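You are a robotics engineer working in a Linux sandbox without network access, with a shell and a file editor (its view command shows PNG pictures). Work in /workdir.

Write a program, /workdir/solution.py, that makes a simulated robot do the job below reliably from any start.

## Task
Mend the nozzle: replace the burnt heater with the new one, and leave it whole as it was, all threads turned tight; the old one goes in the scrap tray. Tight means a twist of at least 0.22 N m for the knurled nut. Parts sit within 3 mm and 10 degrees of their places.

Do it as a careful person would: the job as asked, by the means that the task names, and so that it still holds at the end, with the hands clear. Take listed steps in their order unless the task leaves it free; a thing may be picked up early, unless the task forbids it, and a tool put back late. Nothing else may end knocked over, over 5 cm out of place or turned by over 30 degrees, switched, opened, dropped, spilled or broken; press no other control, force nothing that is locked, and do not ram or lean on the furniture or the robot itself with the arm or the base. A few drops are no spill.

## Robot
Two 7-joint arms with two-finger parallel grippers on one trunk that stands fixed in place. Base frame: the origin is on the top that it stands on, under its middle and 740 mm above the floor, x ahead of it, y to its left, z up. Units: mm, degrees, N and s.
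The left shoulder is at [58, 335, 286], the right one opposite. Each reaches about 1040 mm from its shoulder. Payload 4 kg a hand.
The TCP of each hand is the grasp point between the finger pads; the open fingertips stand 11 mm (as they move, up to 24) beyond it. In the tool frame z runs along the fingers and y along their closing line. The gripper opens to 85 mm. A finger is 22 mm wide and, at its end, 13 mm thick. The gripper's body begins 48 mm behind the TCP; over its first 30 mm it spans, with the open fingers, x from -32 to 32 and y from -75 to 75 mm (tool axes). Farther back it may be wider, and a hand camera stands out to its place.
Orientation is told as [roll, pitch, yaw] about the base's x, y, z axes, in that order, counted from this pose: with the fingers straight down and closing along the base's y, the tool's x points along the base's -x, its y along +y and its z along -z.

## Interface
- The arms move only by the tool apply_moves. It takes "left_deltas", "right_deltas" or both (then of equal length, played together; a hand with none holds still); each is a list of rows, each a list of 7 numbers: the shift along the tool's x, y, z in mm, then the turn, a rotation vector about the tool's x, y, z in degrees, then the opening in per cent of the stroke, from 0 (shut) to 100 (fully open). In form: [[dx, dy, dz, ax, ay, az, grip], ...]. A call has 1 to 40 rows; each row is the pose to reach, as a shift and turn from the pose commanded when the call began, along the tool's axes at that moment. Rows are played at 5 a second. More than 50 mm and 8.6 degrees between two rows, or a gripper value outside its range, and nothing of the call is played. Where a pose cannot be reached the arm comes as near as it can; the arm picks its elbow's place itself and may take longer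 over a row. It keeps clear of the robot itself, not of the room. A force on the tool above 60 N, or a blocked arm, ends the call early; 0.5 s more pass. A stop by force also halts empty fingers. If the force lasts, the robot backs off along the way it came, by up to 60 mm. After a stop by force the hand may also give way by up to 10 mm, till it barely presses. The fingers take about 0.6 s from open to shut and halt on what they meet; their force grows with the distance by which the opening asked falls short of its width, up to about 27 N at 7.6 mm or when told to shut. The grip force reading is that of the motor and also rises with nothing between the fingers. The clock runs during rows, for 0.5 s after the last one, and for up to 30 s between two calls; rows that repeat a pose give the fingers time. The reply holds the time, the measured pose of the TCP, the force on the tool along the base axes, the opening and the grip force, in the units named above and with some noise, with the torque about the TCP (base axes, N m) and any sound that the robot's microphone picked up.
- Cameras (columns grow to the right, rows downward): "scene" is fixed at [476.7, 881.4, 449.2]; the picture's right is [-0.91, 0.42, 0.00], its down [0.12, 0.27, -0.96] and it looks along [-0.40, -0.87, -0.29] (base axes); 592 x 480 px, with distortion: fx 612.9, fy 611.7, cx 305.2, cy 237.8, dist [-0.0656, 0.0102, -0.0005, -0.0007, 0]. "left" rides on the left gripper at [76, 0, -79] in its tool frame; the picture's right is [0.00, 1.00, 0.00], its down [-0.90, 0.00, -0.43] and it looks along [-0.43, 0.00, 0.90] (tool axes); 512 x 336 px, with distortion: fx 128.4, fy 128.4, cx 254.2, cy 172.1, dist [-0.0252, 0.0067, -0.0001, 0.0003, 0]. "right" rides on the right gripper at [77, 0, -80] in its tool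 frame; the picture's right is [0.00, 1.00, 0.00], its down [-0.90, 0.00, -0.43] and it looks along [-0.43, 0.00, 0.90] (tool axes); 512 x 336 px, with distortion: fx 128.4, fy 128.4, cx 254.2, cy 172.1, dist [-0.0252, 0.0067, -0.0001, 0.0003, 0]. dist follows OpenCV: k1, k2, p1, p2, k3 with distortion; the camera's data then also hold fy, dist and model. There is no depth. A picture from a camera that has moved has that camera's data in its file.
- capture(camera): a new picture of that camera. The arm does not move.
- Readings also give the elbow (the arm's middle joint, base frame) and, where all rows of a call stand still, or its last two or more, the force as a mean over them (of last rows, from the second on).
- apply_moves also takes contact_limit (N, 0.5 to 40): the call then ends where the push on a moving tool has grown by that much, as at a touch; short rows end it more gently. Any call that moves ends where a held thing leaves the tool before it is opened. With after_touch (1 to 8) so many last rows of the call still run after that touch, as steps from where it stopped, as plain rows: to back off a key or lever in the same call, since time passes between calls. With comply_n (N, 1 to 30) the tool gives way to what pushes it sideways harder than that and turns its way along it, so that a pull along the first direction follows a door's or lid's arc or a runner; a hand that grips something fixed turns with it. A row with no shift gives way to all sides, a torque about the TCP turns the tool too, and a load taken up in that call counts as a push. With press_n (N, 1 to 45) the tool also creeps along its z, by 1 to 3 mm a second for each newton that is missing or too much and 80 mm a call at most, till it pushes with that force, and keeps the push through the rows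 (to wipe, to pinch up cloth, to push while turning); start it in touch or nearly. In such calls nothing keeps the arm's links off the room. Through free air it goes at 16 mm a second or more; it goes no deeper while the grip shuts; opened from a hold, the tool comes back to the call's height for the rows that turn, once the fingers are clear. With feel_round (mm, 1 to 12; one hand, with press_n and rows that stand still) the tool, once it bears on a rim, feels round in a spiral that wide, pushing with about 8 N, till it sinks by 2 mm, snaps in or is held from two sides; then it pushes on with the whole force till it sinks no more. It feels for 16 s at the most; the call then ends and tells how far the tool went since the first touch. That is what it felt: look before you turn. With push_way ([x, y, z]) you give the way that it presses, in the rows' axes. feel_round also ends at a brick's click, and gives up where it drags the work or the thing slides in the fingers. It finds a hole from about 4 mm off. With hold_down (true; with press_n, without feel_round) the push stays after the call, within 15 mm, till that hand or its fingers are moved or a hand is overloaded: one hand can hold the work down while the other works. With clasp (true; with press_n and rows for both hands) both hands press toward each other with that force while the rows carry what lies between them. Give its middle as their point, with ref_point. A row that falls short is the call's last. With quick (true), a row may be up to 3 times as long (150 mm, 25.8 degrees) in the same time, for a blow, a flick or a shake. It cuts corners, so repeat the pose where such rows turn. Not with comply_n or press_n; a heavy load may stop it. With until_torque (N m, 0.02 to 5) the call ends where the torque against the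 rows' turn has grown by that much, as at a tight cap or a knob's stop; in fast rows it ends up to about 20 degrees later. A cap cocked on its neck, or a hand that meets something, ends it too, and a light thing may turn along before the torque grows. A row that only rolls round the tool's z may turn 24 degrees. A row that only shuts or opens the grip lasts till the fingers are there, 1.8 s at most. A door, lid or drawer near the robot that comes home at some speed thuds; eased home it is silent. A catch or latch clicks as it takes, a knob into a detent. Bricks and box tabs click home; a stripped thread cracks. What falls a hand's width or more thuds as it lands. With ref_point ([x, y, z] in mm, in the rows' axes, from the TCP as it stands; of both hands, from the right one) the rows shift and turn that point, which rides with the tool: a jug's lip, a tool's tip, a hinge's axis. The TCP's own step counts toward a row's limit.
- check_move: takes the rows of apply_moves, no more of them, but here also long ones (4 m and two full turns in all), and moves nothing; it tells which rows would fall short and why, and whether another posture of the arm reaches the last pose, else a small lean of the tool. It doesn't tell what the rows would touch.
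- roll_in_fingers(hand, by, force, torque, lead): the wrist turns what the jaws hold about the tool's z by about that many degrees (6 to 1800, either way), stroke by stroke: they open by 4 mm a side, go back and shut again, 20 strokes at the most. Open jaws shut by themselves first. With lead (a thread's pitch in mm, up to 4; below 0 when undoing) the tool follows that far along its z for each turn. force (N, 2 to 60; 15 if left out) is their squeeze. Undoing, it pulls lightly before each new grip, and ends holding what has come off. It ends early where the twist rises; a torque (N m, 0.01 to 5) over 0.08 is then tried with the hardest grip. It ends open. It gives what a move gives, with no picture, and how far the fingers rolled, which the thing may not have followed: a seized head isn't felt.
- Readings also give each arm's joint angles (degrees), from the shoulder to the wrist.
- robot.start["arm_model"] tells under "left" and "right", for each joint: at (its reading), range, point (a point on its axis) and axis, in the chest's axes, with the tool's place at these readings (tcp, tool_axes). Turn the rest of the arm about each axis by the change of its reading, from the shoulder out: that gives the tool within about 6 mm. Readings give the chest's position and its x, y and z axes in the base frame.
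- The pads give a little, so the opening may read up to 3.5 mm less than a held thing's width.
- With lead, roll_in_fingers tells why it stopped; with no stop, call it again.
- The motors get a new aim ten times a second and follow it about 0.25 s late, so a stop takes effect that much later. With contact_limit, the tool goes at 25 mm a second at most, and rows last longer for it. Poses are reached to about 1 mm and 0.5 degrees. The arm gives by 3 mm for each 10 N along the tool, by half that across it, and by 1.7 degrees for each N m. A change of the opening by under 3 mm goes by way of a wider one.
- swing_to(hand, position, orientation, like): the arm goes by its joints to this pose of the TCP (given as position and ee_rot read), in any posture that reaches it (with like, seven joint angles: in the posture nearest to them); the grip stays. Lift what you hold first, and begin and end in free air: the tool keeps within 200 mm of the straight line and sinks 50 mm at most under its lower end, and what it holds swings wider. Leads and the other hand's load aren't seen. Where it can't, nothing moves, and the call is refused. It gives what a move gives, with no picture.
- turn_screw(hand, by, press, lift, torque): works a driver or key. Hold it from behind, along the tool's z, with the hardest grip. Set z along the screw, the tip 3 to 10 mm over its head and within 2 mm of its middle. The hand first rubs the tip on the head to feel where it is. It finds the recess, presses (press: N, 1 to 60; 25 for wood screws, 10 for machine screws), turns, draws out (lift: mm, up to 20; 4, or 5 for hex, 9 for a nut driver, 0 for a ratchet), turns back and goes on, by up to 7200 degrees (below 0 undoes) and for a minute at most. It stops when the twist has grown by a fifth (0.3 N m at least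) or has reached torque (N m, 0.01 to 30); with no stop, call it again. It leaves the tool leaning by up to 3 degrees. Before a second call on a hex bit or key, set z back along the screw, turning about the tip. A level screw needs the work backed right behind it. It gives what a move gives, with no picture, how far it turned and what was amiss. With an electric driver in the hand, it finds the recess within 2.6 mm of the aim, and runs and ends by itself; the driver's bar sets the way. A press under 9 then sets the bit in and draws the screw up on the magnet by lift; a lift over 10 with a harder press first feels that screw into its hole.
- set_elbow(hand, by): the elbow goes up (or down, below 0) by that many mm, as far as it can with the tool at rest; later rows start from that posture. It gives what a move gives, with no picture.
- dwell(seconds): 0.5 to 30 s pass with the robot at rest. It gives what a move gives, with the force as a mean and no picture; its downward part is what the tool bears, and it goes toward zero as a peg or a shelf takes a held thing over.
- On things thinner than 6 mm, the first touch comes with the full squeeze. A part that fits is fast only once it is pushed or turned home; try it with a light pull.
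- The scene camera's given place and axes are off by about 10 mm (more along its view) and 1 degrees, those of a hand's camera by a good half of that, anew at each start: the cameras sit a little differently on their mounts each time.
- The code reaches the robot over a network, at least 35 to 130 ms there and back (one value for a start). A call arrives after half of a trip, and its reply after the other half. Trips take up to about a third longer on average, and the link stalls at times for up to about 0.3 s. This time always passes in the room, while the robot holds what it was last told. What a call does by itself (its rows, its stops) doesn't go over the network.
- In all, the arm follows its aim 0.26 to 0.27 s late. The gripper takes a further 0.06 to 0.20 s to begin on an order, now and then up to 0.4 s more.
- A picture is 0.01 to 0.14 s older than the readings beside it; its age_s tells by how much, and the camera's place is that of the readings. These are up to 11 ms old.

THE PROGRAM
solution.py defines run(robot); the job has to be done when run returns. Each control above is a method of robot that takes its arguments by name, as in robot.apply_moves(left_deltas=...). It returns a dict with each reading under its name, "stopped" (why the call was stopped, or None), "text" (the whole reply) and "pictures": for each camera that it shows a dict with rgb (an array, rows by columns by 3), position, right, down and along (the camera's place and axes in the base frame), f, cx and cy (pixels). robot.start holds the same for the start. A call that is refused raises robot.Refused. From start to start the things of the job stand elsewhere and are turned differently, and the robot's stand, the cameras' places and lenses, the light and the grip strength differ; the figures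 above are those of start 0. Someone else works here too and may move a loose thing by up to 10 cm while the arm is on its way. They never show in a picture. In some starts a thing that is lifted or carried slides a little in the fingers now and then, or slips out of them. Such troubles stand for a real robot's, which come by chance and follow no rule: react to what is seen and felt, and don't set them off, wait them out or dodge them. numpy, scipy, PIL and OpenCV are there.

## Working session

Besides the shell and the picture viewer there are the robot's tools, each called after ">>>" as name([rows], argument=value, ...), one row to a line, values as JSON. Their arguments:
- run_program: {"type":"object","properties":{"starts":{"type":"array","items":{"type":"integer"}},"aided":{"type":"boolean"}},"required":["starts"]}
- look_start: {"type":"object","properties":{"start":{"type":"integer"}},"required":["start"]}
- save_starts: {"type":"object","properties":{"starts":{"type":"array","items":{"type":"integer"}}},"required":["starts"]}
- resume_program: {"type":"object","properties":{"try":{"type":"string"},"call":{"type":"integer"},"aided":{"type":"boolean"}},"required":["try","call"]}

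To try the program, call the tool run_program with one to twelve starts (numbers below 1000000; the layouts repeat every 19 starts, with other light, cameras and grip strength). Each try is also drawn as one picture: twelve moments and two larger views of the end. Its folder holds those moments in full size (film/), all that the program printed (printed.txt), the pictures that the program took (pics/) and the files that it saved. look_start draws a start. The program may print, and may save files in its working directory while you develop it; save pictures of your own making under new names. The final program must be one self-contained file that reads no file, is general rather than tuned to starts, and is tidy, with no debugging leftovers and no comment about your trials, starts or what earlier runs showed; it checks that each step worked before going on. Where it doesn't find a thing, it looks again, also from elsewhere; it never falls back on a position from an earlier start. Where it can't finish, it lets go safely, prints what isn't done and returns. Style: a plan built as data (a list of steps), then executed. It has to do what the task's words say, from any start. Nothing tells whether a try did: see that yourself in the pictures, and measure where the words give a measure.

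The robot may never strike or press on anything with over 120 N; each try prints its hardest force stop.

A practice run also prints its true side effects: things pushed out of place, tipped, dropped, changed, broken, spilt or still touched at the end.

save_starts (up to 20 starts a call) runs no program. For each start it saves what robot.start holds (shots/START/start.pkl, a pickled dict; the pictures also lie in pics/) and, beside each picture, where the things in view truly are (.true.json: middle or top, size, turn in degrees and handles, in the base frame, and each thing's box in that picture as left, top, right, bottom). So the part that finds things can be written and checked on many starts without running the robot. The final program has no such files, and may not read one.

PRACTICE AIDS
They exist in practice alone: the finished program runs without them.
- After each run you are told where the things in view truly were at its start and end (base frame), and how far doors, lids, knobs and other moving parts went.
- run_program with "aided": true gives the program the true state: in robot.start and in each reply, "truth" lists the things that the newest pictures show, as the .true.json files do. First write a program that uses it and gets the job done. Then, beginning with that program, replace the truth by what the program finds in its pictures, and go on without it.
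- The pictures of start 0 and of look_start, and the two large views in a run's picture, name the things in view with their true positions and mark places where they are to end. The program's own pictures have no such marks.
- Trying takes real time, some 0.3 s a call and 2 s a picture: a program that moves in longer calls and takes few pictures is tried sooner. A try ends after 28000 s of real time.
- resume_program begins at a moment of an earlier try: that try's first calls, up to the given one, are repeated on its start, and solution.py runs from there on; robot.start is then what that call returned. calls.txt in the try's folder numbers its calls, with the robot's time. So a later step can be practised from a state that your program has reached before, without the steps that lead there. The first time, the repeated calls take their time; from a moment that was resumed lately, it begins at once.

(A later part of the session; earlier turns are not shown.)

```bash
cd /workdir && cat src/a_geom.py src/b_vision.py src/c_things.py
```

```text
"""Mend the nozzle: swap its burnt heater for the new one and put it together again.

Lengths are in mm, angles in degrees, and poses are 4 x 4 matrices in the robot's base frame.
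"""
from collections import namedtuple
from itertools import islice, product

import cv2
import numpy as np
from scipy.spatial.transform import Rotation


class Trouble(Exception):
    """A step did not work out."""


# ---------------------------------------------------------------- geometry

def spin(axis, degrees):
    """Rotation about 'x', 'y' or 'z' as a pose; an array of angles gives an array of poses."""
    angle = np.radians(degrees)
    i, j = {'x': (1, 2), 'y': (2, 0), 'z': (0, 1)}[axis]
    pose = np.tile(np.eye(4), np.shape(angle) + (1, 1))
    pose[..., i, i] = pose[..., j, j] = np.cos(angle)
    pose[..., j, i] = np.sin(angle)
    pose[..., i, j] = -np.sin(angle)
    return pose


def at(x=0.0, y=0.0, z=0.0, yaw=0.0):
    """Upright pose at a point; arrays give an array of poses."""
    x, y, z, yaw = np.broadcast_arrays(x, y, z, yaw)
    pose = spin('z', yaw)
    pose[..., :3, 3] = np.stack([x, y, z], -1)
    return pose


def twist(step):
    """Pose from a shift and a rotation vector; rows of them give an array of poses."""
    step = np.asarray(step, float)
    pose = at(*step.T[:3])
    pose[..., :3, :3] = Rotation.from_rotvec(step[..., 3:], degrees=True).as_matrix()
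    return pose


def step_between(start, end):
    """Shift and rotation vector that lead from one pose to another, in the first one's axes."""
    relative = np.linalg.inv(start) @ end
    return np.r_[relative[:3, 3], Rotation.from_matrix(relative[:3, :3]).as_rotvec(degrees=True)]


def carry(pose, points):
    """Points given in a pose's frame, in the base frame."""
    return np.asarray(points, float) @ np.swapaxes(pose[..., :3, :3], -1, -2) + pose[..., None, :3, 3]


def place_of(pose):
    return pose[..., :3, 3]


def yaw_of(pose):
    """Heading of a pose, taken from its y axis so that a tilt about that axis leaves it alone."""
    return np.degrees(np.arctan2(-pose[..., 0, 1], pose[..., 1, 1]))


def raised(pose, height):
    return at(z=height) @ pose


def wrap(degrees):
    return (degrees + 180.0) % 360.0 - 180.0


def norm(vectors):
    return np.sqrt(dot(vectors, vectors))


def unit(vectors):
    return vectors / np.maximum(norm(vectors), 1e-9)[..., None]


def dot(a, b):
    return np.einsum('...i,...i->...', a, b)


def tool_pose(x, y, z, yaw, tilt=0.0):
    """Tool pointing down, its camera looking towards yaw; tilt leans the wrist that way."""
    return at(x, y, z, yaw) @ spin('y', tilt + 180.0)


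def tool_numbers(pose):
    """The inverse of tool_pose."""
    level = spin('z', -yaw_of(pose)) @ pose
    return np.r_[place_of(pose), yaw_of(pose), np.degrees(np.arctan2(-level[0, 2], -level[2, 2]))]


Solid = namedtuple('Solid', 'pose half radius')


def block(pose, low, high):
    low, high = np.array(low, float), np.array(high, float)
    return Solid(pose @ at(*(low + high) / 2), (high - low) / 2, 0.0)


def drum(pose, radius, bottom, top):
    return Solid(pose @ at(z=(bottom + top) / 2), np.array([0, 0, (top - bottom) / 2]), radius)


def rod(start, end, radius):
    start, end = np.array(start, float), np.array(end, float)
    x, y, z = end - start
    pose = at(*start, np.degrees(np.arctan2(y, x))) @ spin('y', np.degrees(np.arctan2(np.hypot(x, y), z)))
    return drum(pose, radius, 0, norm(end - start))


def placed(solids, pose):
    return [solid._replace(pose=pose @ solid.pose) for solid in solids]


def distance_to(solids, points):
    """Distance from each point to the nearest solid, negative inside."""
    def corner(a, b):
        return np.sqrt(np.maximum(a, 0) ** 2 + np.maximum(b, 0) ** 2) + np.minimum(np.maximum(a, b), 0)

    poses, half, radius = (np.array(column, np.float32) for column in zip(*solids))
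    frames = np.linalg.inv(poses)
    flat = np.reshape(points, (-1, 3)).astype(np.float32).T
    x, y, z = (np.abs(frames[:, k, :3] @ flat + frames[:, k, 3:]) - half[:, k, None] for k in range(3))
    return corner(corner(x, y) - radius[:, None], z).min(0).reshape(np.shape(points)[:-1])


# ---------------------------------------------------------------- the robot's body

STROKE = 85.0
UPPER_ARM, FOREARM, HAND = 420.8, 314.3, 309.5
FINGERS_DOWN, CAMERA = spin('y', 180.0), at(76, 0, -79)
MAST = [drum(at(), 48, 0, 95), block(at(), (-112, -30, 90), (70, 30, 116)),
        rod((0, 0, 110), (-190, 0, 1000), 19)]


def fingertip(width):
    """How far the fingertips stand beyond the TCP at this opening."""
    return 57.15 * np.sqrt(1 - (width / 114.3 - 0.103) ** 2) - 32.85


def hand_balls(width):
    """Balls (x, y, z, radius) in the tool frame that cover the hand at this opening."""
    tip, half = fingertip(width), width / 2
    finger = [(-5, half + 6, tip - 7, 8), (5, half + 6, tip - 7, 8), (0, half + 6, tip - 20, 13),
              (0, half + 9, tip - 35, 15), (0, half + 16, tip - 52, 19), (0, 57, -64, 29), (52, 22, -168, 26)]
    body = [(0, 0, -z, 43) for z in (88, 125, 165, 205, 245, 280)]
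    cameras = [(80, -14, -90, 22), (80, 14, -90, 22), (55, 0, -108, 14), (-38, 0, -100, 25)]
    return np.array(finger + [(x, -y, z, r) for x, y, z, r in finger] + body + cameras, float)


def posture(shoulder, poses, swivel=0.0):
    """Joint angles, elbows and wrists for tool poses, the elbow swung from upright by swivel."""
    side = np.sign(shoulder[1])
    wrist = place_of(poses) - HAND * poses[..., :3, 2]
    span = norm(wrist - shoulder)[..., None]
    out = (wrist - shoulder) / span
    up = unit(np.array([0, 0, 1.0]) - out[..., 2:] * out)
    up = np.cos(np.radians(swivel)) * up + np.sin(np.radians(swivel)) * np.cross(out, up)
    along = np.clip((UPPER_ARM ** 2 - FOREARM ** 2 + span ** 2) / (2 * span), -UPPER_ARM + 0.01, UPPER_ARM - 0.01)
    upper = along * out + np.sqrt(UPPER_ARM ** 2 - along ** 2) * up
    lower = wrist - shoulder - upper

    def aim(frame, direction, prefer):
        """Roll and bend that point a frame's z along a direction, the roll within 90 degrees of prefer."""
        x, y, z = np.moveaxis(np.einsum('...ji,...j->...i', frame[..., :3, :3], direction), -1, 0)
        roll, bend = np.degrees(np.arctan2(y, x)), np.degrees(np.arctan2(np.hypot(x, y), z))
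        flip = np.abs(wrap(roll - prefer)) > 90 if prefer is not None else False
        roll, bend = wrap(roll + 180 * flip), np.where(flip, -bend, bend)
        return frame @ spin('z', roll) @ spin('y', bend), roll, bend

    frame, q1, q2 = aim(np.eye(4), upper, np.degrees(np.arctan2(out[..., 1], out[..., 0])))
    frame, q3, q4 = aim(frame, lower, None)
    frame, q5, q6 = aim(frame, poses[..., :3, 2], 0.0)
    q7 = wrap(yaw_of(np.swapaxes(frame, -1, -2) @ poses) - 180)
    joints = np.stack([-side * q1, q2, side * q3, q4, side * q5, q6, side * q7], -1)
    return joints, shoulder + upper, wrist


def joint_room(joints):
    """Degrees left to the nearest joint's comfortable limit, or to where the elbow or the wrist would bend backwards."""
    limits = np.array([165, 100, 165, 143, 165, 112, 150])
    wrist_bend = joints[..., 5] * np.cos(np.radians(joints[..., 4]))
    return np.min([np.min(limits - np.abs(joints), -1), joints[..., 3] - 20, wrist_bend - 8], 0)


def arm_solids(shoulder, elbow, tool):
    wrist = place_of(tool @ at(z=-HAND))
    joints = [drum(at(*point), radius, -radius, radius) for point, radius in ((elbow, 62), (wrist, 52))]
    return joints + [rod(shoulder, elbow, 52), rod(elbow, wrist, 48), drum(tool, 45, -HAND, -60)]


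def finger_solids(tool, width):
    tip, half = fingertip(width), width / 2
    finger = [block(at(), (-13, half - 1, tip - 45), (13, half + 15, tip + 2)),
              block(at(), (-21, half + 3, -60), (21, half + 35, tip - 36))]
    return placed(finger + placed(finger, at(yaw=180)) + [block(at(), (-32, -70, -80), (32, 70, -48))], tool)


def hand_solids(tool, width):
    return [block(tool, (-62, -75, -185), (105, 75, -45)),
            block(tool, (-15, -width / 2 - 25, -50), (15, width / 2 + 25, fingertip(width)))]


def pedestal(shoulder):
    foot = at(*shoulder[:2])
    return [drum(foot, 47, 0, 230), block(foot, (-56, -26, 0), (0, 26, 135)), drum(foot, 56, 230, 330)]


# ---------------------------------------------------------------- pictures

def ramp(values, low, high):
    return np.clip((values - low) / (high - low), 0, 1)


class View:
    """A picture, sorted by colour, with its camera's pose and what of the robot may block its sight."""

    def __init__(self, camera, picture, mount, blockers):
        self.camera, self.picture, self.blockers = camera, picture, blockers
        frame = at(*picture['position'])
        frame[:3, :3] = np.transpose([picture[axis] for axis in ('right', 'down', 'along')])
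        self.frame = frame @ mount
        rgb = picture['rgb'].astype(np.float32)
        self.rgb = rgb / np.median(rgb[:len(rgb) // 2 + 20].reshape(-1, 3), 0).clip(20)
        red, green, blue = cv2.split(self.rgb)
        bright = self.rgb.max(-1)
        shades = {'blue': blue - np.maximum(red, green),
                  'red': red - np.maximum(green, blue) - np.maximum(green - blue, 0),
                  'yellow': np.minimum(red, green) - blue}
        self.maps = {name: ramp(shade / (bright + 0.15), 0.1, 0.3) for name, shade in shades.items()}
        colourless = 1 - np.max(list(self.maps.values()), 0)
        self.maps['black'] = ramp(bright, 0.65, 0.4)
        self.maps['white'] = 2 * self.rgb.min(-1)
        self.maps['dark'] = -2 * np.log(self.rgb.mean(-1) + 0.05)
        self.maps['steel'] = colourless * ramp(bright, 1.0, 0.6) * ramp(bright, 0.2, 0.35)

    def pixels(self, points):
        """Columns and rows of points given in the camera's frame, and which of them are in the picture."""
        picture, depth = self.picture, np.maximum(points[..., 2], 1)
        k1, k2, p1, p2, k3 = (float(k) for k in picture['dist'])
        x, y = points[..., 0] / depth, points[..., 1] / depth
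        r2 = np.minimum(x * x + y * y, 9)
        stretch = 1 + r2 * (k1 + r2 * (k2 + r2 * k3))
        u = float(picture['f']) * (x * stretch + 2 * p1 * x * y + p2 * (r2 + 2 * x * x)) + float(picture['cx'])
        v = float(picture['fy']) * (y * stretch + 2 * p2 * x * y + p1 * (r2 + 2 * y * y)) + float(picture['cy'])
        rows, columns = self.rgb.shape[:2]
        return u, v, (depth > 20) & (u > 1) & (u < columns - 2) & (v > 1) & (v < rows - 2)


def sample(image, pixels):
    u, v = (np.float32(along) for along in pixels[:2])
    return cv2.remap(image, u, v, cv2.INTER_LINEAR, borderMode=cv2.BORDER_REPLICATE)


def in_sight(eyes, points, solids):
    """Which points no solid hides from their eyes."""
    way = eyes - points
    steps = np.minimum.outer(np.r_[4:160:6, 160:700:18], norm(way) - 30)
    return np.min(distance_to(solids, points + steps[..., None] * unit(way)), 0) > -1.0


def blobs(views, colour, size, centre, reach):
    """Points at the centre's height where the views show a patch of a colour and size, the clearest first."""
    steps = np.arange(-reach, reach + 1, 5.0)
    grid = centre + np.stack(np.broadcast_arrays(steps[:, None], steps, 0), -1)
    tint = 0.0
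    for view in views:
        pixels = view.pixels(carry(np.linalg.inv(view.frame), grid))
        tint = tint + sample(view.maps[colour], pixels) * pixels[2]
    patch = cv2.GaussianBlur(tint, (0, 0), size / 8) - cv2.GaussianBlur(tint, (0, 0), size / 4)
    peaks = (patch == cv2.dilate(patch, np.ones((7, 7)))) & (patch > 0.02) & (norm(grid - centre) < reach)
    return grid[peaks][np.argsort(-patch[peaks])]


# ---------------------------------------------------------------- matching shapes to pictures

Prism = namedtuple('Prism', 'pose rim normals height colour')
Model = namedtuple('Model', 'prisms hiding')
UP = np.array([0, 0, 1.0])


def round_prism(radius, bottom, top, colour, count=28):
    normals = spin('z', np.arange(count) * 360 / count)[:, :3, 0]
    return Prism(at(z=bottom), radius * normals, normals, top - bottom, colour)


def box_prism(low, high, colour, pose=np.eye(4), count=7):
    half, sides = np.subtract(high, low) / 2, spin('z', np.arange(0, 360, 90))[:, :3]
    rim = [(side[:, 0] + share * side[:, 1]) * half for side in sides for share in np.linspace(-0.8, 0.8, count)]
    return Prism(pose @ at(*(low + half)[:2], low[2]), np.array(rim), sides[..., 0].repeat(count, 0), 2 * half[2], colour)


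def edges(prism, eyes):
    """For each eye: points on a prism's edges, unit steps outwards across the sight, and the edges' kinds.

    The kind is the number of faces seen at the edge: 0 for a hidden one, 1 on the outline and 2 inside it.
    A prism without height is a shape on a surface, seen from above only.
    """
    eyes = eyes[:, None]
    side_seen = (dot(eyes - prism.rim, prism.normals) > 0).astype(int) * bool(prism.height)
    along = np.cross(UP, prism.normals)
    pieces = [(prism.rim + prism.height * UP, along, side_seen + (eyes[..., 2] > prism.height))]
    if prism.height:
        pieces.append((prism.rim, along, side_seen + (eyes[..., 2] < 0)))
    radius = norm(prism.rim)
    if np.ptp(radius) < 0.01 and prism.height > 20:
        distance = np.maximum(norm(eyes[..., :2]), radius[0])
        turn = np.arctan2(eyes[..., 1], eyes[..., 0]) + np.repeat([1, -1], 5) * np.arccos(radius[0] / distance)
        flanks = radius[0] * np.stack([np.cos(turn), np.sin(turn), 0 * turn], -1)
        pieces.append((flanks + np.tile(np.linspace(0.1, 0.9, 5), 2)[:, None] * prism.height * UP, UP,
                       (distance > radius[0] + 9) + np.zeros(10, int)))
    kinds = np.hstack([kind for *_, kind in pieces])
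    points, along = (np.hstack([np.broadcast_to(piece[k], piece[2].shape + (3,)) for piece in pieces]) for k in (0, 1))
    across = unit(np.cross(points - eyes, along))
    return points, across * np.sign(dot(across, points - prism.height / 2 * UP))[..., None], kinds


def match(model, poses, view, solids, scale=0.0, by_colour=0.0, mounts=np.eye(4)):
    """How well a model agrees with a view at each pose: the summed agreement of its edge points, and their weight.

    Each point compares the picture a step (scale, in mm) inside the edge with that a step outside,
    by plain contrast and, to the share by_colour, by the prism's colour. Solids hide points as for the first pose.
    """
    total = weight = 0.0
    solids = solids + placed(model.hiding, poses[0]) + view.blockers
    for prism in model.prisms:
        to_camera = np.linalg.inv(view.frame @ mounts) @ poses @ prism.pose
        eyes = place_of(np.linalg.inv(to_camera))
        points, outward, kinds = edges(prism, eyes)
        step = outward * np.maximum(scale, 0.8 * to_camera[:, 2, 3] / view.picture['f'])[:, None, None]
        inner, outer = view.pixels(carry(to_camera, points - step)), view.pixels(carry(to_camera, points + step))
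        first = poses[0] @ prism.pose
        weights = np.array([0, 1, 0.5 * (1 - by_colour)])[kinds] * outer[2]
        weights *= in_sight(carry(first, eyes[:1]), carry(first, points[0]), solids)
        contrast = norm(sample(view.rgb, inner) - sample(view.rgb, outer))
        agreement = contrast / (contrast + 0.25)
        if prism.colour and by_colour:
            tint = sample(view.maps[prism.colour], inner) - sample(view.maps[prism.colour], outer)
            agreement += by_colour * (kinds == 1) * (np.clip(tint, -1, 1) - agreement)
        total, weight = total + np.sum(weights * agreement, -1), weight + np.sum(weights, -1)
    return np.array([total, weight])


def climb(score, spread, rounds, count):
    """Search for the best offsets by sampling ever more narrowly round the best ones so far.

    score(offsets, progress) rates the rows of offsets; the first row is the present guess.
    """
    chance, mean, cover = np.random.default_rng(0), np.zeros(len(spread)), np.diag(np.square(spread))
    weights = np.log((count // 4 + 1) / np.arange(1, count // 4 + 1))
    weights /= weights.sum()
    for progress in np.linspace(0, 1, rounds):
        steps = chance.multivariate_normal(0 * mean, cover, count // 2)
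        steps = np.vstack([0 * mean, steps, -steps])
        best = steps[np.argsort(-score(mean + steps, progress))[:len(weights)]]
        mean, cover = mean + weights @ best, 0.3 * cover + 0.7 * (weights * best.T) @ best
    return mean


def fit(model, pose, views, solids, doubt, about, mount_doubt=(0,) * 6):
    """Refine a pose, and the mount of the views' camera. Returns both.

    The doubts tell how far each may be off, as a shift and a turn: the pose in the frame given as about.
    """
    spread = np.r_[doubt, mount_doubt].astype(float)
    free = np.count_nonzero(spread)

    def moved(offsets):
        return about @ twist(offsets[..., :6]) @ np.linalg.inv(about) @ pose, twist(offsets[..., 6:])

    def score(offsets, progress):
        poses, mounts = moved(offsets)
        scale = 1.2 * max(*doubt[:3], *mount_doubt[:3]) * max(0, 1 - 2 * progress) ** 1.5
        by_colour = float(np.interp(progress, (0.3, 0.6), (0.8, 0)))
        agreement = sum(match(model, poses, view, solids, scale, by_colour, mounts)[0] for view in views)
        return agreement - 0.25 * np.sum(np.square(offsets / np.maximum(spread, 1e-3)), -1)

    return moved(climb(score, spread, 8 + 3 * free, 22 * free))


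def rating(model, pose, views, solids, mount=np.eye(4)):
    """How clearly the views show a model at a pose, from 0 to 1; it counts for less when little is in sight."""
    total, weight = sum(match(model, pose[None], view, solids, 1.5, 0.5, mount) for view in views)[:, 0]
    return total / (weight + 6)


def find(model, stances, views, solids, origin, reach, comb_at=None):
    """Search within reach of an origin for a model that rests in one of the stances. Returns its rating and pose.

    It is tried at patches of its colour and, if a point comb_at is given, everywhere round that.
    """
    body = model.prisms[0]
    size, middles = norm(body.rim).mean(), place_of(stances @ body.pose @ at(z=body.height / 2))
    shifts = size / 4 * np.array([(x, y, 0) for x in (0, -1, 1, -2, 2) for y in (0, -1, 1, -2, 2)])
    hints = blobs(views, body.colour, size, np.r_[origin[:2], middles[0, 2]], reach)[:40]
    hints = hints[distance_to(solids, hints) > 0][:10]
    if comb_at is not None:
        grid = 1.25 * size * np.array([(x, y, 0) for x in range(-9, 10) for y in range(-9, 10)])
        hints = np.vstack([hints, np.r_[comb_at[:2], middles[0, 2]] + grid[norm(grid) < 160]])
    guesses, recent = [], views if comb_at is None else views[-3:]
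    for hint in hints[distance_to(solids, hints) > 0]:
        poses = np.concatenate(at(*(hint + shifts[:, None] - middles).T[:2]) @ stances[:, None])
        totals = sum(match(model, poses, view, solids, size / 5, 0.8)[0] for view in recent)
        guesses.append((totals.max(), poses[np.argmax(totals)]))
    found = [(0.0, None)]
    for _, pose in sorted(guesses, key=lambda guess: -guess[0])[:3]:
        middle = at(*place_of(pose @ body.pose @ at(z=body.height / 2)))
        pose, _ = fit(model, pose, views, solids, (size / 6, size / 6, 0, 0, 0, 7 * (len(stances) > 1)), middle)
        found.append((rating(model, pose, views, solids), pose))
    return max(found, key=lambda guess: guess[0])


# ---------------------------------------------------------------- the things of the job

POST_TOP = 152.0
PLATE, TRAY, TRAY_FLOOR = (50.0, 60.0, 12.0), (75.0, 60.0, 30.0), 4.0
PLUG_REACH = 44.0
HOLE_ROWS = (35.0, 46.3)
PITCH, THREAD_TURN, NUT_HOME = 1.5, 1470.0, 119.0


class Thing:
    """A thing on the bench: how it looks, how it may rest, the solids to keep clear of, and where it is."""

    def __init__(self, name, model, shape, place='bench', clarity=0.3):
        self.name, self.model, self.shape, self.place = name, model, shape, place
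        self.clarity = clarity  # the least rating at which it counts as seen
        self.stances = at(yaw=np.arange(0, 360, 15))
        self.pose, self.lost = None, True

    @property
    def fallen(self):
        return self.pose[2, 2] < 0.5

    def middle(self, pose):
        body = self.model.prisms[0]
        return place_of(pose @ body.pose @ at(z=body.height / 2))


def nozzle():
    """The post on its blue plate, x towards the fork that takes the heater's plug."""
    plate = (-PLATE[0], -PLATE[1], 0), PLATE
    flange, fork = drum(at(), 29, 0, 50), block(at(), (0, -14, 42), (42, 14, 66))
    stack = [drum(at(), 25.5, 50, 118), drum(at(), 18.5, 119, 135), drum(at(), 11, 135, POST_TOP)]
    model = Model([box_prism(*plate, 'blue'), round_prism(25.8, 110, 118.6, 'red', 36)], [flange, fork] + stack)
    return Thing('nozzle', model, [block(at(), *plate), flange, fork, drum(at(), 15, 0, POST_TOP)], 'post')


def scrap_tray():
    x, y, z = TRAY
    walls = [block(at(yaw=turn), (long - 4, -short, 0), (long, short, z))
             for turn, long, short in ((0, x, y), (90, y, x), (180, x, y), (270, y, x))]
    return Thing('scrap tray', Model([box_prism((-x, -y, 0), TRAY, 'red')], []), walls)


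def leaflet():
    """The leaning board with its blue picture, and the stores behind it; the origin is mid-foot, y points back."""
    face = spin('x', 62)
    model = Model([box_prism((65, 18, 0), (188, 125, 0), 'blue', face),
                   box_prism((-210, 0, 0), (210, 297, 0), 'white', face, 9)], [])
    shape = [block(face, (-216, 0, -40), (216, 306, 6)), block(at(), (-216, 0, 0), (216, 200, 10)),
             block(at(), (-600, 150, 0), (600, 500, 270))]
    return Thing('leaflet', model, shape, clarity=0.21)


class Part(Thing):
    """A round part that fits over the post. Its pose is the middle of its foot, x towards its plug or slot."""

    def __init__(self, name, radius, bore, height, seat, colour, key='', plug_colour='', place='post'):
        rim = height - 1.2  # the edges are rounded
        model = Model([round_prism(radius - 0.2, 0, rim, colour),
                       round_prism(bore, rim, rim, 'dark' * (colour == 'steel'), 20)], [])
        plug = [block(at(), (0, -8, 3), (PLUG_REACH, 8, 19))] * (key == 'plug')
        super().__init__(name, model, [drum(at(), radius, 0, height)] + plug, place)
        self.radius, self.height, self.seat, self.key = radius, height, seat, key
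        self.plug_colour, self.seated, self.tumbled = plug_colour, place == 'post', False
        self.leeway = 6.0 if key == 'plug' or name == 'nut' else 11.0  # less than the height of its lowest catch
        self.reach, self.clear_opening = PLUG_REACH if plug else radius, 2 * radius + 22
        self.stances = np.concatenate([[at()], at(z=radius, yaw=np.arange(0, 180, 15)) @ spin('y', 90)])

    def balls(self, pose):
        """Balls that cover the part at a pose."""
        around = [(x * self.radius / 2, y * self.radius / 2, z) for x in (-1, 1) for y in (-1, 1)
                  for z in (6, self.height - 6)]
        points = around + [(PLUG_REACH - 10, 0, 10)] * (self.key == 'plug')
        return np.c_[carry(pose, points), np.full(len(points), 12.0)]

    def plug_face(self, pose):
        """Model of that face of the plug which looks up at a pose."""
        face = max(at(z=11) @ spin('x', (0, 90, 180, 270)), key=lambda face: (pose @ face)[2, 2])
        return Model([box_prism((22, -8, 8), (37, 8, 8), self.plug_colour, face, 5)], [drum(at(), 21.5, 0, 50)])

    def end_over_end(self, pose):
        return pose @ at(z=self.height) @ spin('x', 180)

    def grip(self, tilt):
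        """Tool pose that holds the part when it stands at the origin, the camera looking along x."""
        tip = fingertip(2 * self.radius)
        lowest = max(POST_TOP - 43 - tip - self.seat - 8 * abs(np.sin(np.radians(tilt))), 1.8)
        edge = 11.0 if tilt >= 0 else -11.0
        return tool_pose(edge * np.cos(np.radians(2 * tilt)), 0, lowest, 0, tilt) @ at(edge, 0, -tip)

    def fallen_frame(self):
        """Upright frame in which a quarter turn about y, from x to z, brings the fallen part nearer to standing."""
        x, y, _ = self.pose[:3, 0 if self.pose[2, 2] < -0.5 else 2]
        return at(*self.middle(self.pose), np.degrees(np.arctan2(y, x)))

    def fallen_grip(self, turn, tilt):
        """Tool pose, in the frame of the fallen part, that holds it across near the end that is or will be up."""
        from_end = min(13, self.height / 2)
        point = place_of(self.pose @ at(z=from_end if self.pose[2, 2] < -0.5 else self.height - from_end))
        tool = tool_pose(*point, yaw_of(self.fallen_frame()) + turn, tilt) @ at(z=8 - fingertip(2 * self.radius))
        return np.linalg.inv(self.pose) @ tool

    def stance_after(self, turn):
        """The pose of the fallen part when it has been turned by 0 or 90 degrees and rests at the origin."""
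        stance = spin('y', -turn) @ np.linalg.inv(self.fallen_frame()) @ self.pose
        return raised(stance, self.height / 2 if abs(stance[2, 2]) > 0.5 else self.radius)


def things_of_the_job():
    things = [nozzle(), scrap_tray(), leaflet(),
              Part('nut', 18.5, 12.6, 15.0, NUT_HOME + PITCH * THREAD_TURN / 360, 'yellow'),
              Part('ring', 26.0, 12.6, 9.0, 110.0, 'red'),
              Part('guard', 26.0, 21.8, 60.0, 50.0, 'steel', 'slot'),
              Part('burnt heater', 20.5, 15.5, 50.0, 50.0, 'black', 'plug'),
              Part('new heater', 20.5, 15.5, 50.0, 50.0, 'yellow', 'plug', 'white', 'bench')]
    return {thing.name: thing for thing in things}
```

```bash
cd /workdir && cat src/d_arm.py src/e_plan.py
```

```text
# ---------------------------------------------------------------- moving one arm

SWING_HEIGHT = 400.0
NO_ROUTE, FELL_SHORT = 'there is no clear way', 'the arm fell short'


def rows_between(start, end):
    """How many rows of a travel lie between poses given as polar numbers (see Arm.polar)."""
    out, around, up, turn, tilt = (end - start).T
    arc = np.maximum(start[..., 0], end[..., 0]) * np.radians(around)
    return np.maximum(np.sqrt(out ** 2 + up ** 2 + arc ** 2) / 30, np.hypot(around + turn, tilt) / 7.5)


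class Arm:
    """One arm: its readings, its commanded pose, the part it holds and that part's pose in the tool frame."""

    def __init__(self, robot, name, readings):
        self.robot, self.name, self.readings = robot, name, readings
        x, y, _ = robot.start['arm_model'][name]['point'][0]
        self.shoulder = np.array([x, y, 0.0]) + robot.start['chest position']
        self.side = np.sign(y)
        self.aim = self.pose
        self.opening = STROKE
        self.part = self.hold = None

    def reading(self, what):
        return np.array(self.readings[f'{self.name}_{what}'], float)

    @property
    def pose(self):
        pose = at(*self.reading('position'))
        pose[:3, :3] = Rotation.from_euler('xyz', self.reading('ee_rot'), degrees=True).as_matrix()
        return pose @ FINGERS_DOWN

    @property
    def width(self):
        return float(self.reading('grip_width'))

    @property
    def load(self):
        return [self.part.balls(self.hold)] if self.part else []

    @property
    def clear_width(self):
        """The opening for looking round."""
        return self.width if self.part else 65.0

    @property
    def wrist_flipped(self):
        """Whether the wrist is bent backwards; only a swing brings it round again."""
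        return self.reading('joint angles')[5] < 0

    def grips(self, part):
        return -5 < self.width - 2 * part.radius < 2.5

    def rest_pose(self):
        return tool_pose(-30, self.side * 670, 450, 180 + self.side * 90)

    def high_poses(self):
        """Poses high over the bench, from its middle round to the arm's rest."""
        return [tool_pose(330, self.side * 100, SWING_HEIGHT, 180 - self.side * 10),
                tool_pose(330, self.side * 450, SWING_HEIGHT, 180 + self.side * 10), self.rest_pose()]

    def rows(self, poses, openings):
        percent = np.clip(np.broadcast_to(openings, len(poses)) / STROKE * 100, 0, 100)
        rows, turn = [], np.zeros(3)
        for pose, grip in zip(poses, percent):
            shift, short = np.split(step_between(self.aim, pose), 2)
            turn = min(short, short - 360 * unit(short), key=lambda way: norm(way - turn))
            rows.append(np.r_[shift, turn, grip].tolist())
        return {f'{self.name}_deltas': rows}

    def play(self, poses, openings=None, **options):
        """Run through the poses, one row each. Returns why the robot stopped early, or None."""
        openings = np.broadcast_to(self.opening if openings is None else openings, len(poses))
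        for first in range(0, len(poses), 40):
            batch, grips = poses[first:first + 40], openings[first:first + 40]
            reply = self.robot.apply_moves(**self.rows(batch, grips), **options)
            self.readings.update(reply)
            stopped = reply['stopped']
            miss = step_between(batch[-1], self.pose)
            if not stopped and (norm(miss[:3]) > 5 or norm(miss[3:]) > 4):
                stopped = FELL_SHORT
            if stopped:
                self.aim = self.aim_after_stop(batch, stopped)
                return stopped
            self.aim, self.opening = batch[-1], float(grips[-1])
        return None

    def aim_after_stop(self, poses, why):
        if "row's line" not in why:
            return self.pose
        ends = np.concatenate([[self.aim], poses])
        start, leg = place_of(ends[:-1]), np.diff(place_of(ends), axis=0)
        share = np.clip(dot(place_of(self.pose) - start, leg) / np.maximum(dot(leg, leg), 1e-9), 0, 1)
        row = np.argmin(norm(start + share[:, None] * leg - place_of(self.pose)))
        return ends[row] @ twist(step_between(ends[row], ends[row + 1]) * share[row])

    def line(self, goal, mm=30.0, degrees=8.0):
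        step = step_between(self.aim, goal)
        count = int(np.ceil(max(norm(step[:3]) / mm, norm(step[3:]) / degrees, 1)))
        return [self.aim @ twist(step * k / count) for k in range(1, count + 1)]

    def go(self, goal, mm=30.0, **options):
        """Straight move. Returns why the robot stopped early, or None."""
        return self.play(self.line(goal, mm), **options)

    def touch_down(self, goal):
        """Go down to a pose, and a little beyond, till something touches. Returns how far above the pose that is."""
        start = self.aim[2, 3] - goal[2, 3]
        heights = np.r_[np.arange(start - 2, 9, -5.0), np.arange(min(start - 1, 8), -15, -2.0)]
        if self.play(at(z=heights) @ goal, contact_limit=5) == FELL_SHORT:
            raise Trouble(f'the {self.name} arm cannot go down there')
        return self.pose[2, 3] - goal[2, 3]

    def set_opening(self, width):
        self.play([self.aim] * 3, width)

    def let_go(self, width, retreat):
        self.part = None
        self.play([self.aim] * 3 + self.line(retreat, 15), width)

    def can_follow(self, poses, opening, depth):
        """Whether the robot finds room for itself along the poses, and straight down from the last by a depth."""
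        poses = [*poses[::-1][::len(poses) // 36 + 1][::-1], *raised(poses[-1], -depth * np.array([0.3, 0.6, 1]))]
        return 'fall short' not in self.robot.check_move(**self.rows(poses, opening))['text']

    def swing(self, goal):
        """Go by the joints to a pose, elbow up. Returns whether the arm got there."""
        angles = Rotation.from_matrix((goal @ FINGERS_DOWN)[:3, :3]).as_euler('xyz', degrees=True)
        try:
            reply = self.robot.swing_to(hand=self.name, position=place_of(goal).tolist(), orientation=angles.tolist(),
                                        like=posture(self.shoulder, goal)[0].tolist())
        except self.robot.Refused:
            return False
        self.readings.update(reply)
        arrived = not reply['stopped'] and norm(place_of(self.pose) - place_of(goal)) < 8
        self.aim = goal if arrived else self.pose
        return arrived

    def room(self, poses, width, solids, load=()):
        """Margin at each tool pose: clearance beyond the least allowed, or room in the joints."""
        joints, elbow, wrist = posture(self.shoulder, poses)
        hand = np.vstack([hand_balls(width), *load])
        points = carry(poses, hand[:, :3])
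        high = hand[:, 2] < -55
        bench = np.min(points[..., high, 2] - hand[high, 3], -1)
        share = np.linspace(0, 1, 7)[:, None]
        forearm = wrist[..., None, :] + share * (elbow - wrist)[..., None, :]
        upper_arm = elbow[..., None, :] + 0.7 * share * (self.shoulder - elbow)[..., None, :]
        points = np.concatenate([points, forearm], -2)
        gaps = distance_to(solids, points) - np.r_[hand[:, 3], np.full(7, 48)]
        others = [solid for solid in solids if norm((place_of(solid.pose) - self.shoulder)[:2]) > 40]
        clearance = np.minimum(np.min(gaps, -1), np.min(distance_to(others, upper_arm), -1) - 56)
        return np.minimum(np.minimum(clearance, bench - 8), 2 * joint_room(joints))

    def polar(self, pose):
        """A tool pose as seen from the shoulder: distance, bearing, height, turn of the wrist and tilt."""
        x, y, z, yaw, tilt = tool_numbers(pose) - np.r_[self.shoulder[:2], 0, 0, 0]
        bearing = np.degrees(np.arctan2(y, x))
        return np.array([np.hypot(x, y), bearing, z, wrap(yaw - bearing - 180), tilt])

    def path(self, corners, step=1.0):
        """Tool poses along the legs between corners given as polar numbers, so many rows apart."""
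        numbers = []
        for start, end in zip(corners, corners[1:]):
            count = int(np.ceil(rows_between(start, end) / step))
            numbers += [start + (end - start) * k / count for k in range(1, count + 1)]
        distance, bearing, z, turn, tilt = np.transpose(numbers or corners[-1:])
        x, y = self.shoulder[:2, None] + distance * [np.cos(np.radians(bearing)), np.sin(np.radians(bearing))]
        return tool_pose(x, y, z, bearing + 180 + turn, tilt)

    def routes(self, goal, width, solids):
        """Clear paths to a pose: plain ones over the top first, then those that a random search finds."""
        ends, load = np.array([self.aim, goal]), self.load
        room_at_ends = self.room(ends, width, solids, load)
        start, end = self.polar(self.aim), self.polar(goal)

        def clear(*corners):
            poses = self.path(corners, 0.4)
            away = norm(place_of(poses[:, None] - ends))
            needed = np.minimum(np.min(np.minimum(room_at_ends - 1.5, 8) + 0.08 * away, -1), 18)
            return np.all(self.room(poses, width, solids, load) >= needed)

        def shortened(corners):
            skip = next(k for k in range(len(corners) - 1, 0, -1) if k == 1 or clear(corners[0], corners[k]))
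            return corners[:1] + (shortened(corners[skip:]) if skip < len(corners) - 1 else corners[-1:])

        for level in min(start[2], end[2]) + np.array([0, 12, 35, 70, 110, 160, 220]):
            leave, reach = (np.r_[e[:2], max(e[2], level), e[3:]] for e in (start, end))
            upright = [np.r_[leave[:4], 0], np.r_[reach[:4], 0]]
            for between in [[], upright][:1 + (abs(start[4]) + abs(end[4]) > 5)]:
                if clear(start, leave, *between, reach, end):
                    yield self.path([start, leave, *between, reach, end])
        chance = np.random.default_rng(0)
        low, high = np.minimum(start, end) - (100, 20, 0, 60, 10), np.maximum(start, end) + (100, 20, 200, 60, 10)
        trees = [[start]], [[end]]
        for k in range(1500):
            own, other = trees[k % 2], trees[1 - k % 2]
            target = chance.uniform(low, high)
            branch = own[np.argmin(rows_between(np.array([b[-1] for b in own]), target))]
            tip = branch[-1] + (target - branch[-1]) * min(1, chance.uniform(1, 6) / rows_between(branch[-1], target))
            if clear(branch[-1], tip):
                own.append(branch + [tip])
                twig = other[np.argmin(rows_between(np.array([b[-1] for b in other]), tip))]
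                if clear(tip, twig[-1]):
                    yield self.path(shortened((own[-1] + twig[::-1])[::1 - 2 * (k % 2)]))
                    trees = [[start]], [[end]]

    def travel(self, goal, solids, opening, depth=0.0):
        """Go on a clear path to a pose from which the arm can go down by a depth; empty fingers take the opening.

        Returns why it did not get there, or None.
        """
        width, opening = (self.width, self.opening) if self.part else (max(self.width, opening), opening)
        for poses in islice(self.routes(goal, width, solids), 6):
            if self.can_follow(poses, opening, depth):
                why = self.play(np.concatenate([poses[:-1], [goal, goal]]), opening)
                sunk = posture(self.shoulder, goal)[1][2] - self.reading('elbow')[2]
                if not why and sunk > 60:
                    self.readings.update(self.robot.set_elbow(hand=self.name, by=sunk))
                if np.abs(step_between(self.aim, self.pose)).max() > 2:
                    self.aim = self.pose
                return why
        return NO_ROUTE


# ---------------------------------------------------------------- the bench, and ways to move a part on it

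YAWS = np.arange(0.0, 360.0, 10.0)
TILTS = np.array([0.0, 15.0, -15.0, 30.0, -30.0, 45.0, 60.0])
RIGHTING_GRIPS = [(0, 45), (0, 60), (180, -45), (180, -30)]
SHIFTING_GRIPS = [(turn, tilt) for turn in (0, 180) for tilt in (0, 15, -15, 30, -30, 45, -45)]
UNEXPLORED, LOOSE_THINGS = (block(at(), (-900, -900, 0), (900, 900, top)) for top in (275, 60))
NO_WAY = -1000.0

Move = namedtuple('Move', 'score arm grip goal place')


def hover_height(pose, place):
    """How far a part has to rise from where it stands before it can go sideways."""
    return POST_TOP + 12 - pose[2, 3] if place == 'post' else 70.0


def merit(margin):
    return np.where(margin >= 1, np.minimum(margin, 24) + margin / 50, NO_WAY)


def best_of(moves, purpose):
    move = max(moves, key=lambda move: move.score, default=None)
    if move is None or move.score < NO_WAY / 2:
        raise Trouble(f'no arm has room to {purpose}')
    return move


class Bench:
    """What is known of the things on the bench, and of the room that they leave."""

    def __init__(self, arms):
        self.arms = arms
        self.worker = self.work_yaws = None
        self.things = things_of_the_job()
        self.tray, self.leaflet = self.things['scrap tray'], self.things['leaflet']
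        self.bumps, self.barred = [], []

    @property
    def post(self):
        return self.things['nozzle'].pose

    @property
    def centre(self):
        """The foot of the post or, while that is unknown, a point before the robot."""
        return np.array([100.0, 0, 0]) if self.post is None else place_of(self.post)

    def seat(self, part):
        return raised(self.post, part.seat)

    def by_post(self, point, within):
        return norm((point - self.centre)[:2]) < within

    def in_tray(self, part, pose):
        return np.all(np.abs(part.middle(np.linalg.inv(self.tray.pose) @ pose)[:2]) < TRAY[:2])

    def solids(self, without=None, over_post=False):
        """All that stands on the bench, but for one thing and, if asked, all that is on the post."""
        solids = MAST + self.bumps + [solid for arm in self.arms for solid in pedestal(arm.shoulder)]
        for thing in self.things.values():
            if not (thing is without or thing.lost or thing.place == 'hand' or (over_post and thing.place == 'post')):
                solids += placed(thing.shape, thing.pose)
        return solids

    def obstacles(self, arm, without=None, over_post=False):
        """The solids and the other arm, which is taken to be at rest."""
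        other, = (a for a in self.arms if a is not arm)
        rest = other.rest_pose()
        resting = arm_solids(other.shoulder, posture(other.shoulder, rest)[1], rest) + hand_solids(rest, STROKE)
        return self.solids(without, over_post) + resting + [UNEXPLORED] * self.leaflet.lost

    def unless_barred(self, arm, tools, margins):
        """The margins, made negative for poses like those that the arm has failed to reach."""
        for who, tool in self.barred:
            alike = (norm(place_of(tools - tool)[..., :2]) < 30) & (norm(norm((tools - tool)[..., :3, :3])) < 0.55)
            margins = np.where(alike & (who is arm), -1, margins)
        return margins

    def lookout(self, target, distance, used, arms):
        """A move to a pose from which a hand's camera sees a point, away from the camera places used so far."""
        tilts, further = TILTS[:5, None], np.array([0, 60, 160])[:, None, None]
        tools = tool_pose(*target, YAWS, tilts) @ at(z=-distance - further)
        eyes = place_of(tools @ CAMERA)
        novelty = np.min([norm(eyes - eye) / (distance + 110) for eye in used] + [np.full(eyes.shape[:3], 0.8)], 0)
        seen = in_sight(eyes, target + 0.3 * (eyes - target), self.solids())
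        cost = 0.4 * np.abs(tilts) + 0.5 * further - 60 * (novelty + seen)
        moves = []
        for arm in arms:
            margins = arm.room(tools, arm.clear_width, self.obstacles(arm) + [LOOSE_THINGS], arm.load)
            scores = merit(self.unless_barred(arm, tools, margins) - 6) - cost - 30 * (arm is not self.worker)
            moves.append(Move(scores.max(), arm, None, tools.reshape(-1, 4, 4)[np.argmax(scores)], None))
        return best_of(moves, 'look from another side')

    def margins(self, arm, part, tools, pose, place):
        """The arm's margin at tool poses that hold a part at about a pose, and on the way up from them."""
        heights = np.linspace(0, hover_height(pose, place), 3 + (place == 'post'))
        way_up = np.array([raised(tools, height) for height in heights])
        margins = arm.room(way_up, part.clear_opening, self.obstacles(arm, part, place == 'post')).min(0)
        return self.unless_barred(arm, tools, margins)

    def grip_scores(self, part, pose, place, arms, tilts):
        """How good each arm, tilt and yaw is for holding a part that stands at a pose."""
        scores = np.full((2, len(TILTS), len(YAWS)), NO_WAY)
        tools = at(*place_of(pose), YAWS) @ np.array([part.grip(tilt) for tilt in TILTS[:tilts]])[:, None]
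        for arm in arms:
            cost = 0.3 * np.abs(TILTS[:tilts, None]) + 8 * (arm is not self.worker)
            scores[self.arms.index(arm), :tilts] = merit(self.margins(arm, part, tools, pose, place)) - cost
        return scores

    def outline(self):
        """Hull of the feet of all that is known to stand on the bench."""
        circle = carry(spin('z', YAWS), [(1.0, 0, 0)])[:, 0]
        corners = np.array([(x, y, 0) for x in (-1, 1) for y in (-1, 1)])
        feet = [arm.shoulder + 47 * circle for arm in self.arms]
        feet += [48 * circle, carry(self.post, corners * PLATE), carry(self.tray.pose, corners * TRAY),
                 carry(self.leaflet.pose, corners * (210, 0, 0))]
        feet += [thing.middle(thing.pose) + 10 * circle for thing in self.things.values()
                 if isinstance(thing, Part) and thing.place == 'bench' and not thing.lost]
        return cv2.convexHull(np.vstack(feet)[:, :2].astype(np.float32))

    def spots(self, part, place):
        """Spots in the tray or on the bench where a part can stand, each with its cost, the best first."""
        if place == 'tray':
            return [(self.tray.pose @ at(x, y, TRAY_FLOOR), np.hypot(x, y) / 5) for x in (0, -20, 20) for y in (0, -6, 6)]
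        steps = np.arange(-360, 361, 12.0)
        spots = carry(self.post, [(x, y, 0) for x in steps for y in steps])
        outline = self.outline()
        inside = np.array([cv2.pointPolygonTest(outline, (x, y), True) for x, y, _ in spots]) - part.radius
        solids = self.solids(part) + [block(self.tray.pose, np.negative(TRAY), TRAY)]
        gap = np.min([distance_to(solids, spots + (0, 0, z)) for z in (3, 50, 100)], 0) - part.reach
        cost = 0.04 * norm(spots - self.centre) - 0.4 * np.minimum(gap, 32) - 0.2 * np.minimum(inside, 30)
        chosen = []
        for index in np.argsort(cost):
            if gap[index] > 10 and inside[index] > -20 and all(norm(spots[index] - spots[k]) > 30 for k in chosen):
                chosen.append(index)
        return [(at(*spots[index]), cost[index] - cost[chosen[0]]) for index in chosen[:45]]

    def settings_down(self, part, takings, place, stance, onward=()):
        """The moves begun as takings, ended in a stance at a place, with room there for one of the onward grips."""
        moves = []
        for spot, cost in self.spots(part, place):
            goals = spot @ at(yaw=YAWS) @ stance
            after = [self.margins(arm, part, goals @ grip, spot, place) for arm, grip in product(self.arms, onward)]
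            for first, arm, grip, _, _ in takings:
                margins = np.minimum(self.margins(arm, part, goals @ grip, spot, place), np.max(after or [np.inf], 0))
                scores = merit(margins) - cost - np.abs(wrap(yaw_of(goals @ grip) - yaw_of(arm.aim))) / 90
                score = min(scores.max(), first) + (scores.max() + first) / 10 - 5 * (arm is not self.worker)
                moves.append(Move(score, arm, grip, goals[np.argmax(scores)], place))
        return moves

    def move_from_hand(self, arm, place):
        """The best move for a part that is held already: to the tray if that is its place, or else to the bench."""
        part, taking = arm.part, Move(30, arm, np.linalg.inv(arm.hold), None, None)
        stance = part.stance_after(0) if part.fallen else np.eye(4)
        moves = [move._replace(score=move.score + 100 * (where == place))
                 for where in ['bench'] + ['tray'] * (place == 'tray')
                 for move in self.settings_down(part, [taking], where, stance)]
        return best_of(moves, f'put the {part.name} down')

    def righting_move(self, part):
        """The best move that turns a fallen part towards standing, or else takes it to where there is room for that."""
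        righting, shifting = ([part.fallen_grip(*grip) for grip in grips] for grips in (RIGHTING_GRIPS, SHIFTING_GRIPS))
        moves = []
        for turn, grips, onward in (90, righting, []), (0, shifting, righting):
            takings = [Move(merit(self.margins(arm, part, part.pose @ grip, part.pose, 'bench')), arm, grip, None, None)
                       for arm, grip in product(self.arms, grips)]
            takings = [taking for taking in takings if taking.score > 0]
            moves += self.settings_down(part, takings, 'bench', part.stance_after(turn), onward)
            if any(move.score > 0 for move in moves):
                break
        return best_of(moves, f'stand the {part.name} up')

    def goals(self, part, place):
        """Where the part may end, each with the scores of the grips there."""
        if place == 'post':
            return [(self.seat(part), self.grip_scores(part, self.seat(part), place, [self.worker], 1))]
        arms, tilts = (self.arms, len(TILTS)) if place == 'tray' else ([self.worker], 1)
        return [(spot, self.grip_scores(part, spot, place, arms, tilts) - cost) for spot, cost in self.spots(part, place)]

    def next_move(self, part, place):
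        """The best move that brings a part to its place, or else to a spot from which it can be brought there."""
        def hops(start, end):
            """Scores by turn of the part, arm, tilt and yaw at the start."""
            turns = np.arange(len(YAWS))
            return np.array([np.minimum(start, np.roll(end, -k, -1)) - abs(wrap(YAWS[k])) / 90 for k in turns])

        def best(scores, goal, goal_place):
            turn, arm, tilt, yaw = np.unravel_index(np.argmax(scores), scores.shape)
            grip = spin('z', YAWS[yaw] - yaw_of(part.pose)) @ part.grip(TILTS[tilt])
            if not (keyed and goal_place == 'post'):
                goal = at(*place_of(goal), yaw_of(part.pose) + YAWS[turn])
            return Move(scores.max(), self.arms[arm], grip, goal, goal_place)

        if part.fallen:
            return self.righting_move(part)
        keyed = bool(part.key) and place == 'post'
        needed = round((yaw_of(self.post) - yaw_of(part.pose)) / 10) % len(YAWS)
        allowed = np.where(keyed & (np.arange(len(YAWS)) != needed), NO_WAY, 0.0)
        arms = [self.worker] if part.place == 'post' else self.arms
        start = self.grip_scores(part, part.pose, part.place, arms, len(TILTS))
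        goals = self.goals(part, place)
        moves = [best(hops(start, end) + allowed[:, None, None, None], goal, place) for goal, end in goals]
        if max(move.score for move in moves) < 0:
            ends = np.max([end for _, end in goals], 0)
            for spot, cost in self.spots(part, 'bench'):
                middle = self.grip_scores(part, spot, 'bench', self.arms, len(TILTS))
                onward = hops(middle, ends).max((1, 2, 3))
                onward = np.roll(onward[::-1], needed + 1) if keyed else np.full(len(YAWS), onward.max())
                first = hops(start, middle)
                both = np.minimum(first, onward[:, None, None, None]) + (first + onward[:, None, None, None]) / 10
                moves.append(best(both - cost / 2 - 14, spot, 'bench'))
        return best_of(moves, f'bring the {part.name} to the {place}')

    def choose_worker(self):
        """Take the arm with the most room at the post, and note the yaws through which it can turn there."""
        nut, home, runs = self.things['nut'], raised(self.post, NUT_HOME), []
        tools = at(*place_of(home), YAWS) @ nut.grip(0)
        for arm in self.arms:
            margins = np.minimum(self.margins(arm, nut, tools, home, 'post'), 40)
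            runs += [(arm, first, np.roll(margins, -k)[:count])
                     for k, first in enumerate(YAWS) for count in range(6, 28)]
        self.worker, first, margins = max(runs, key=lambda run: np.sum(run[2]) if min(run[2]) >= 4 else min(run[2]))
        if min(margins) < 1:
            raise Trouble('neither arm has room to work on the nozzle')
        self.work_yaws = first + YAWS[:len(margins)]
```

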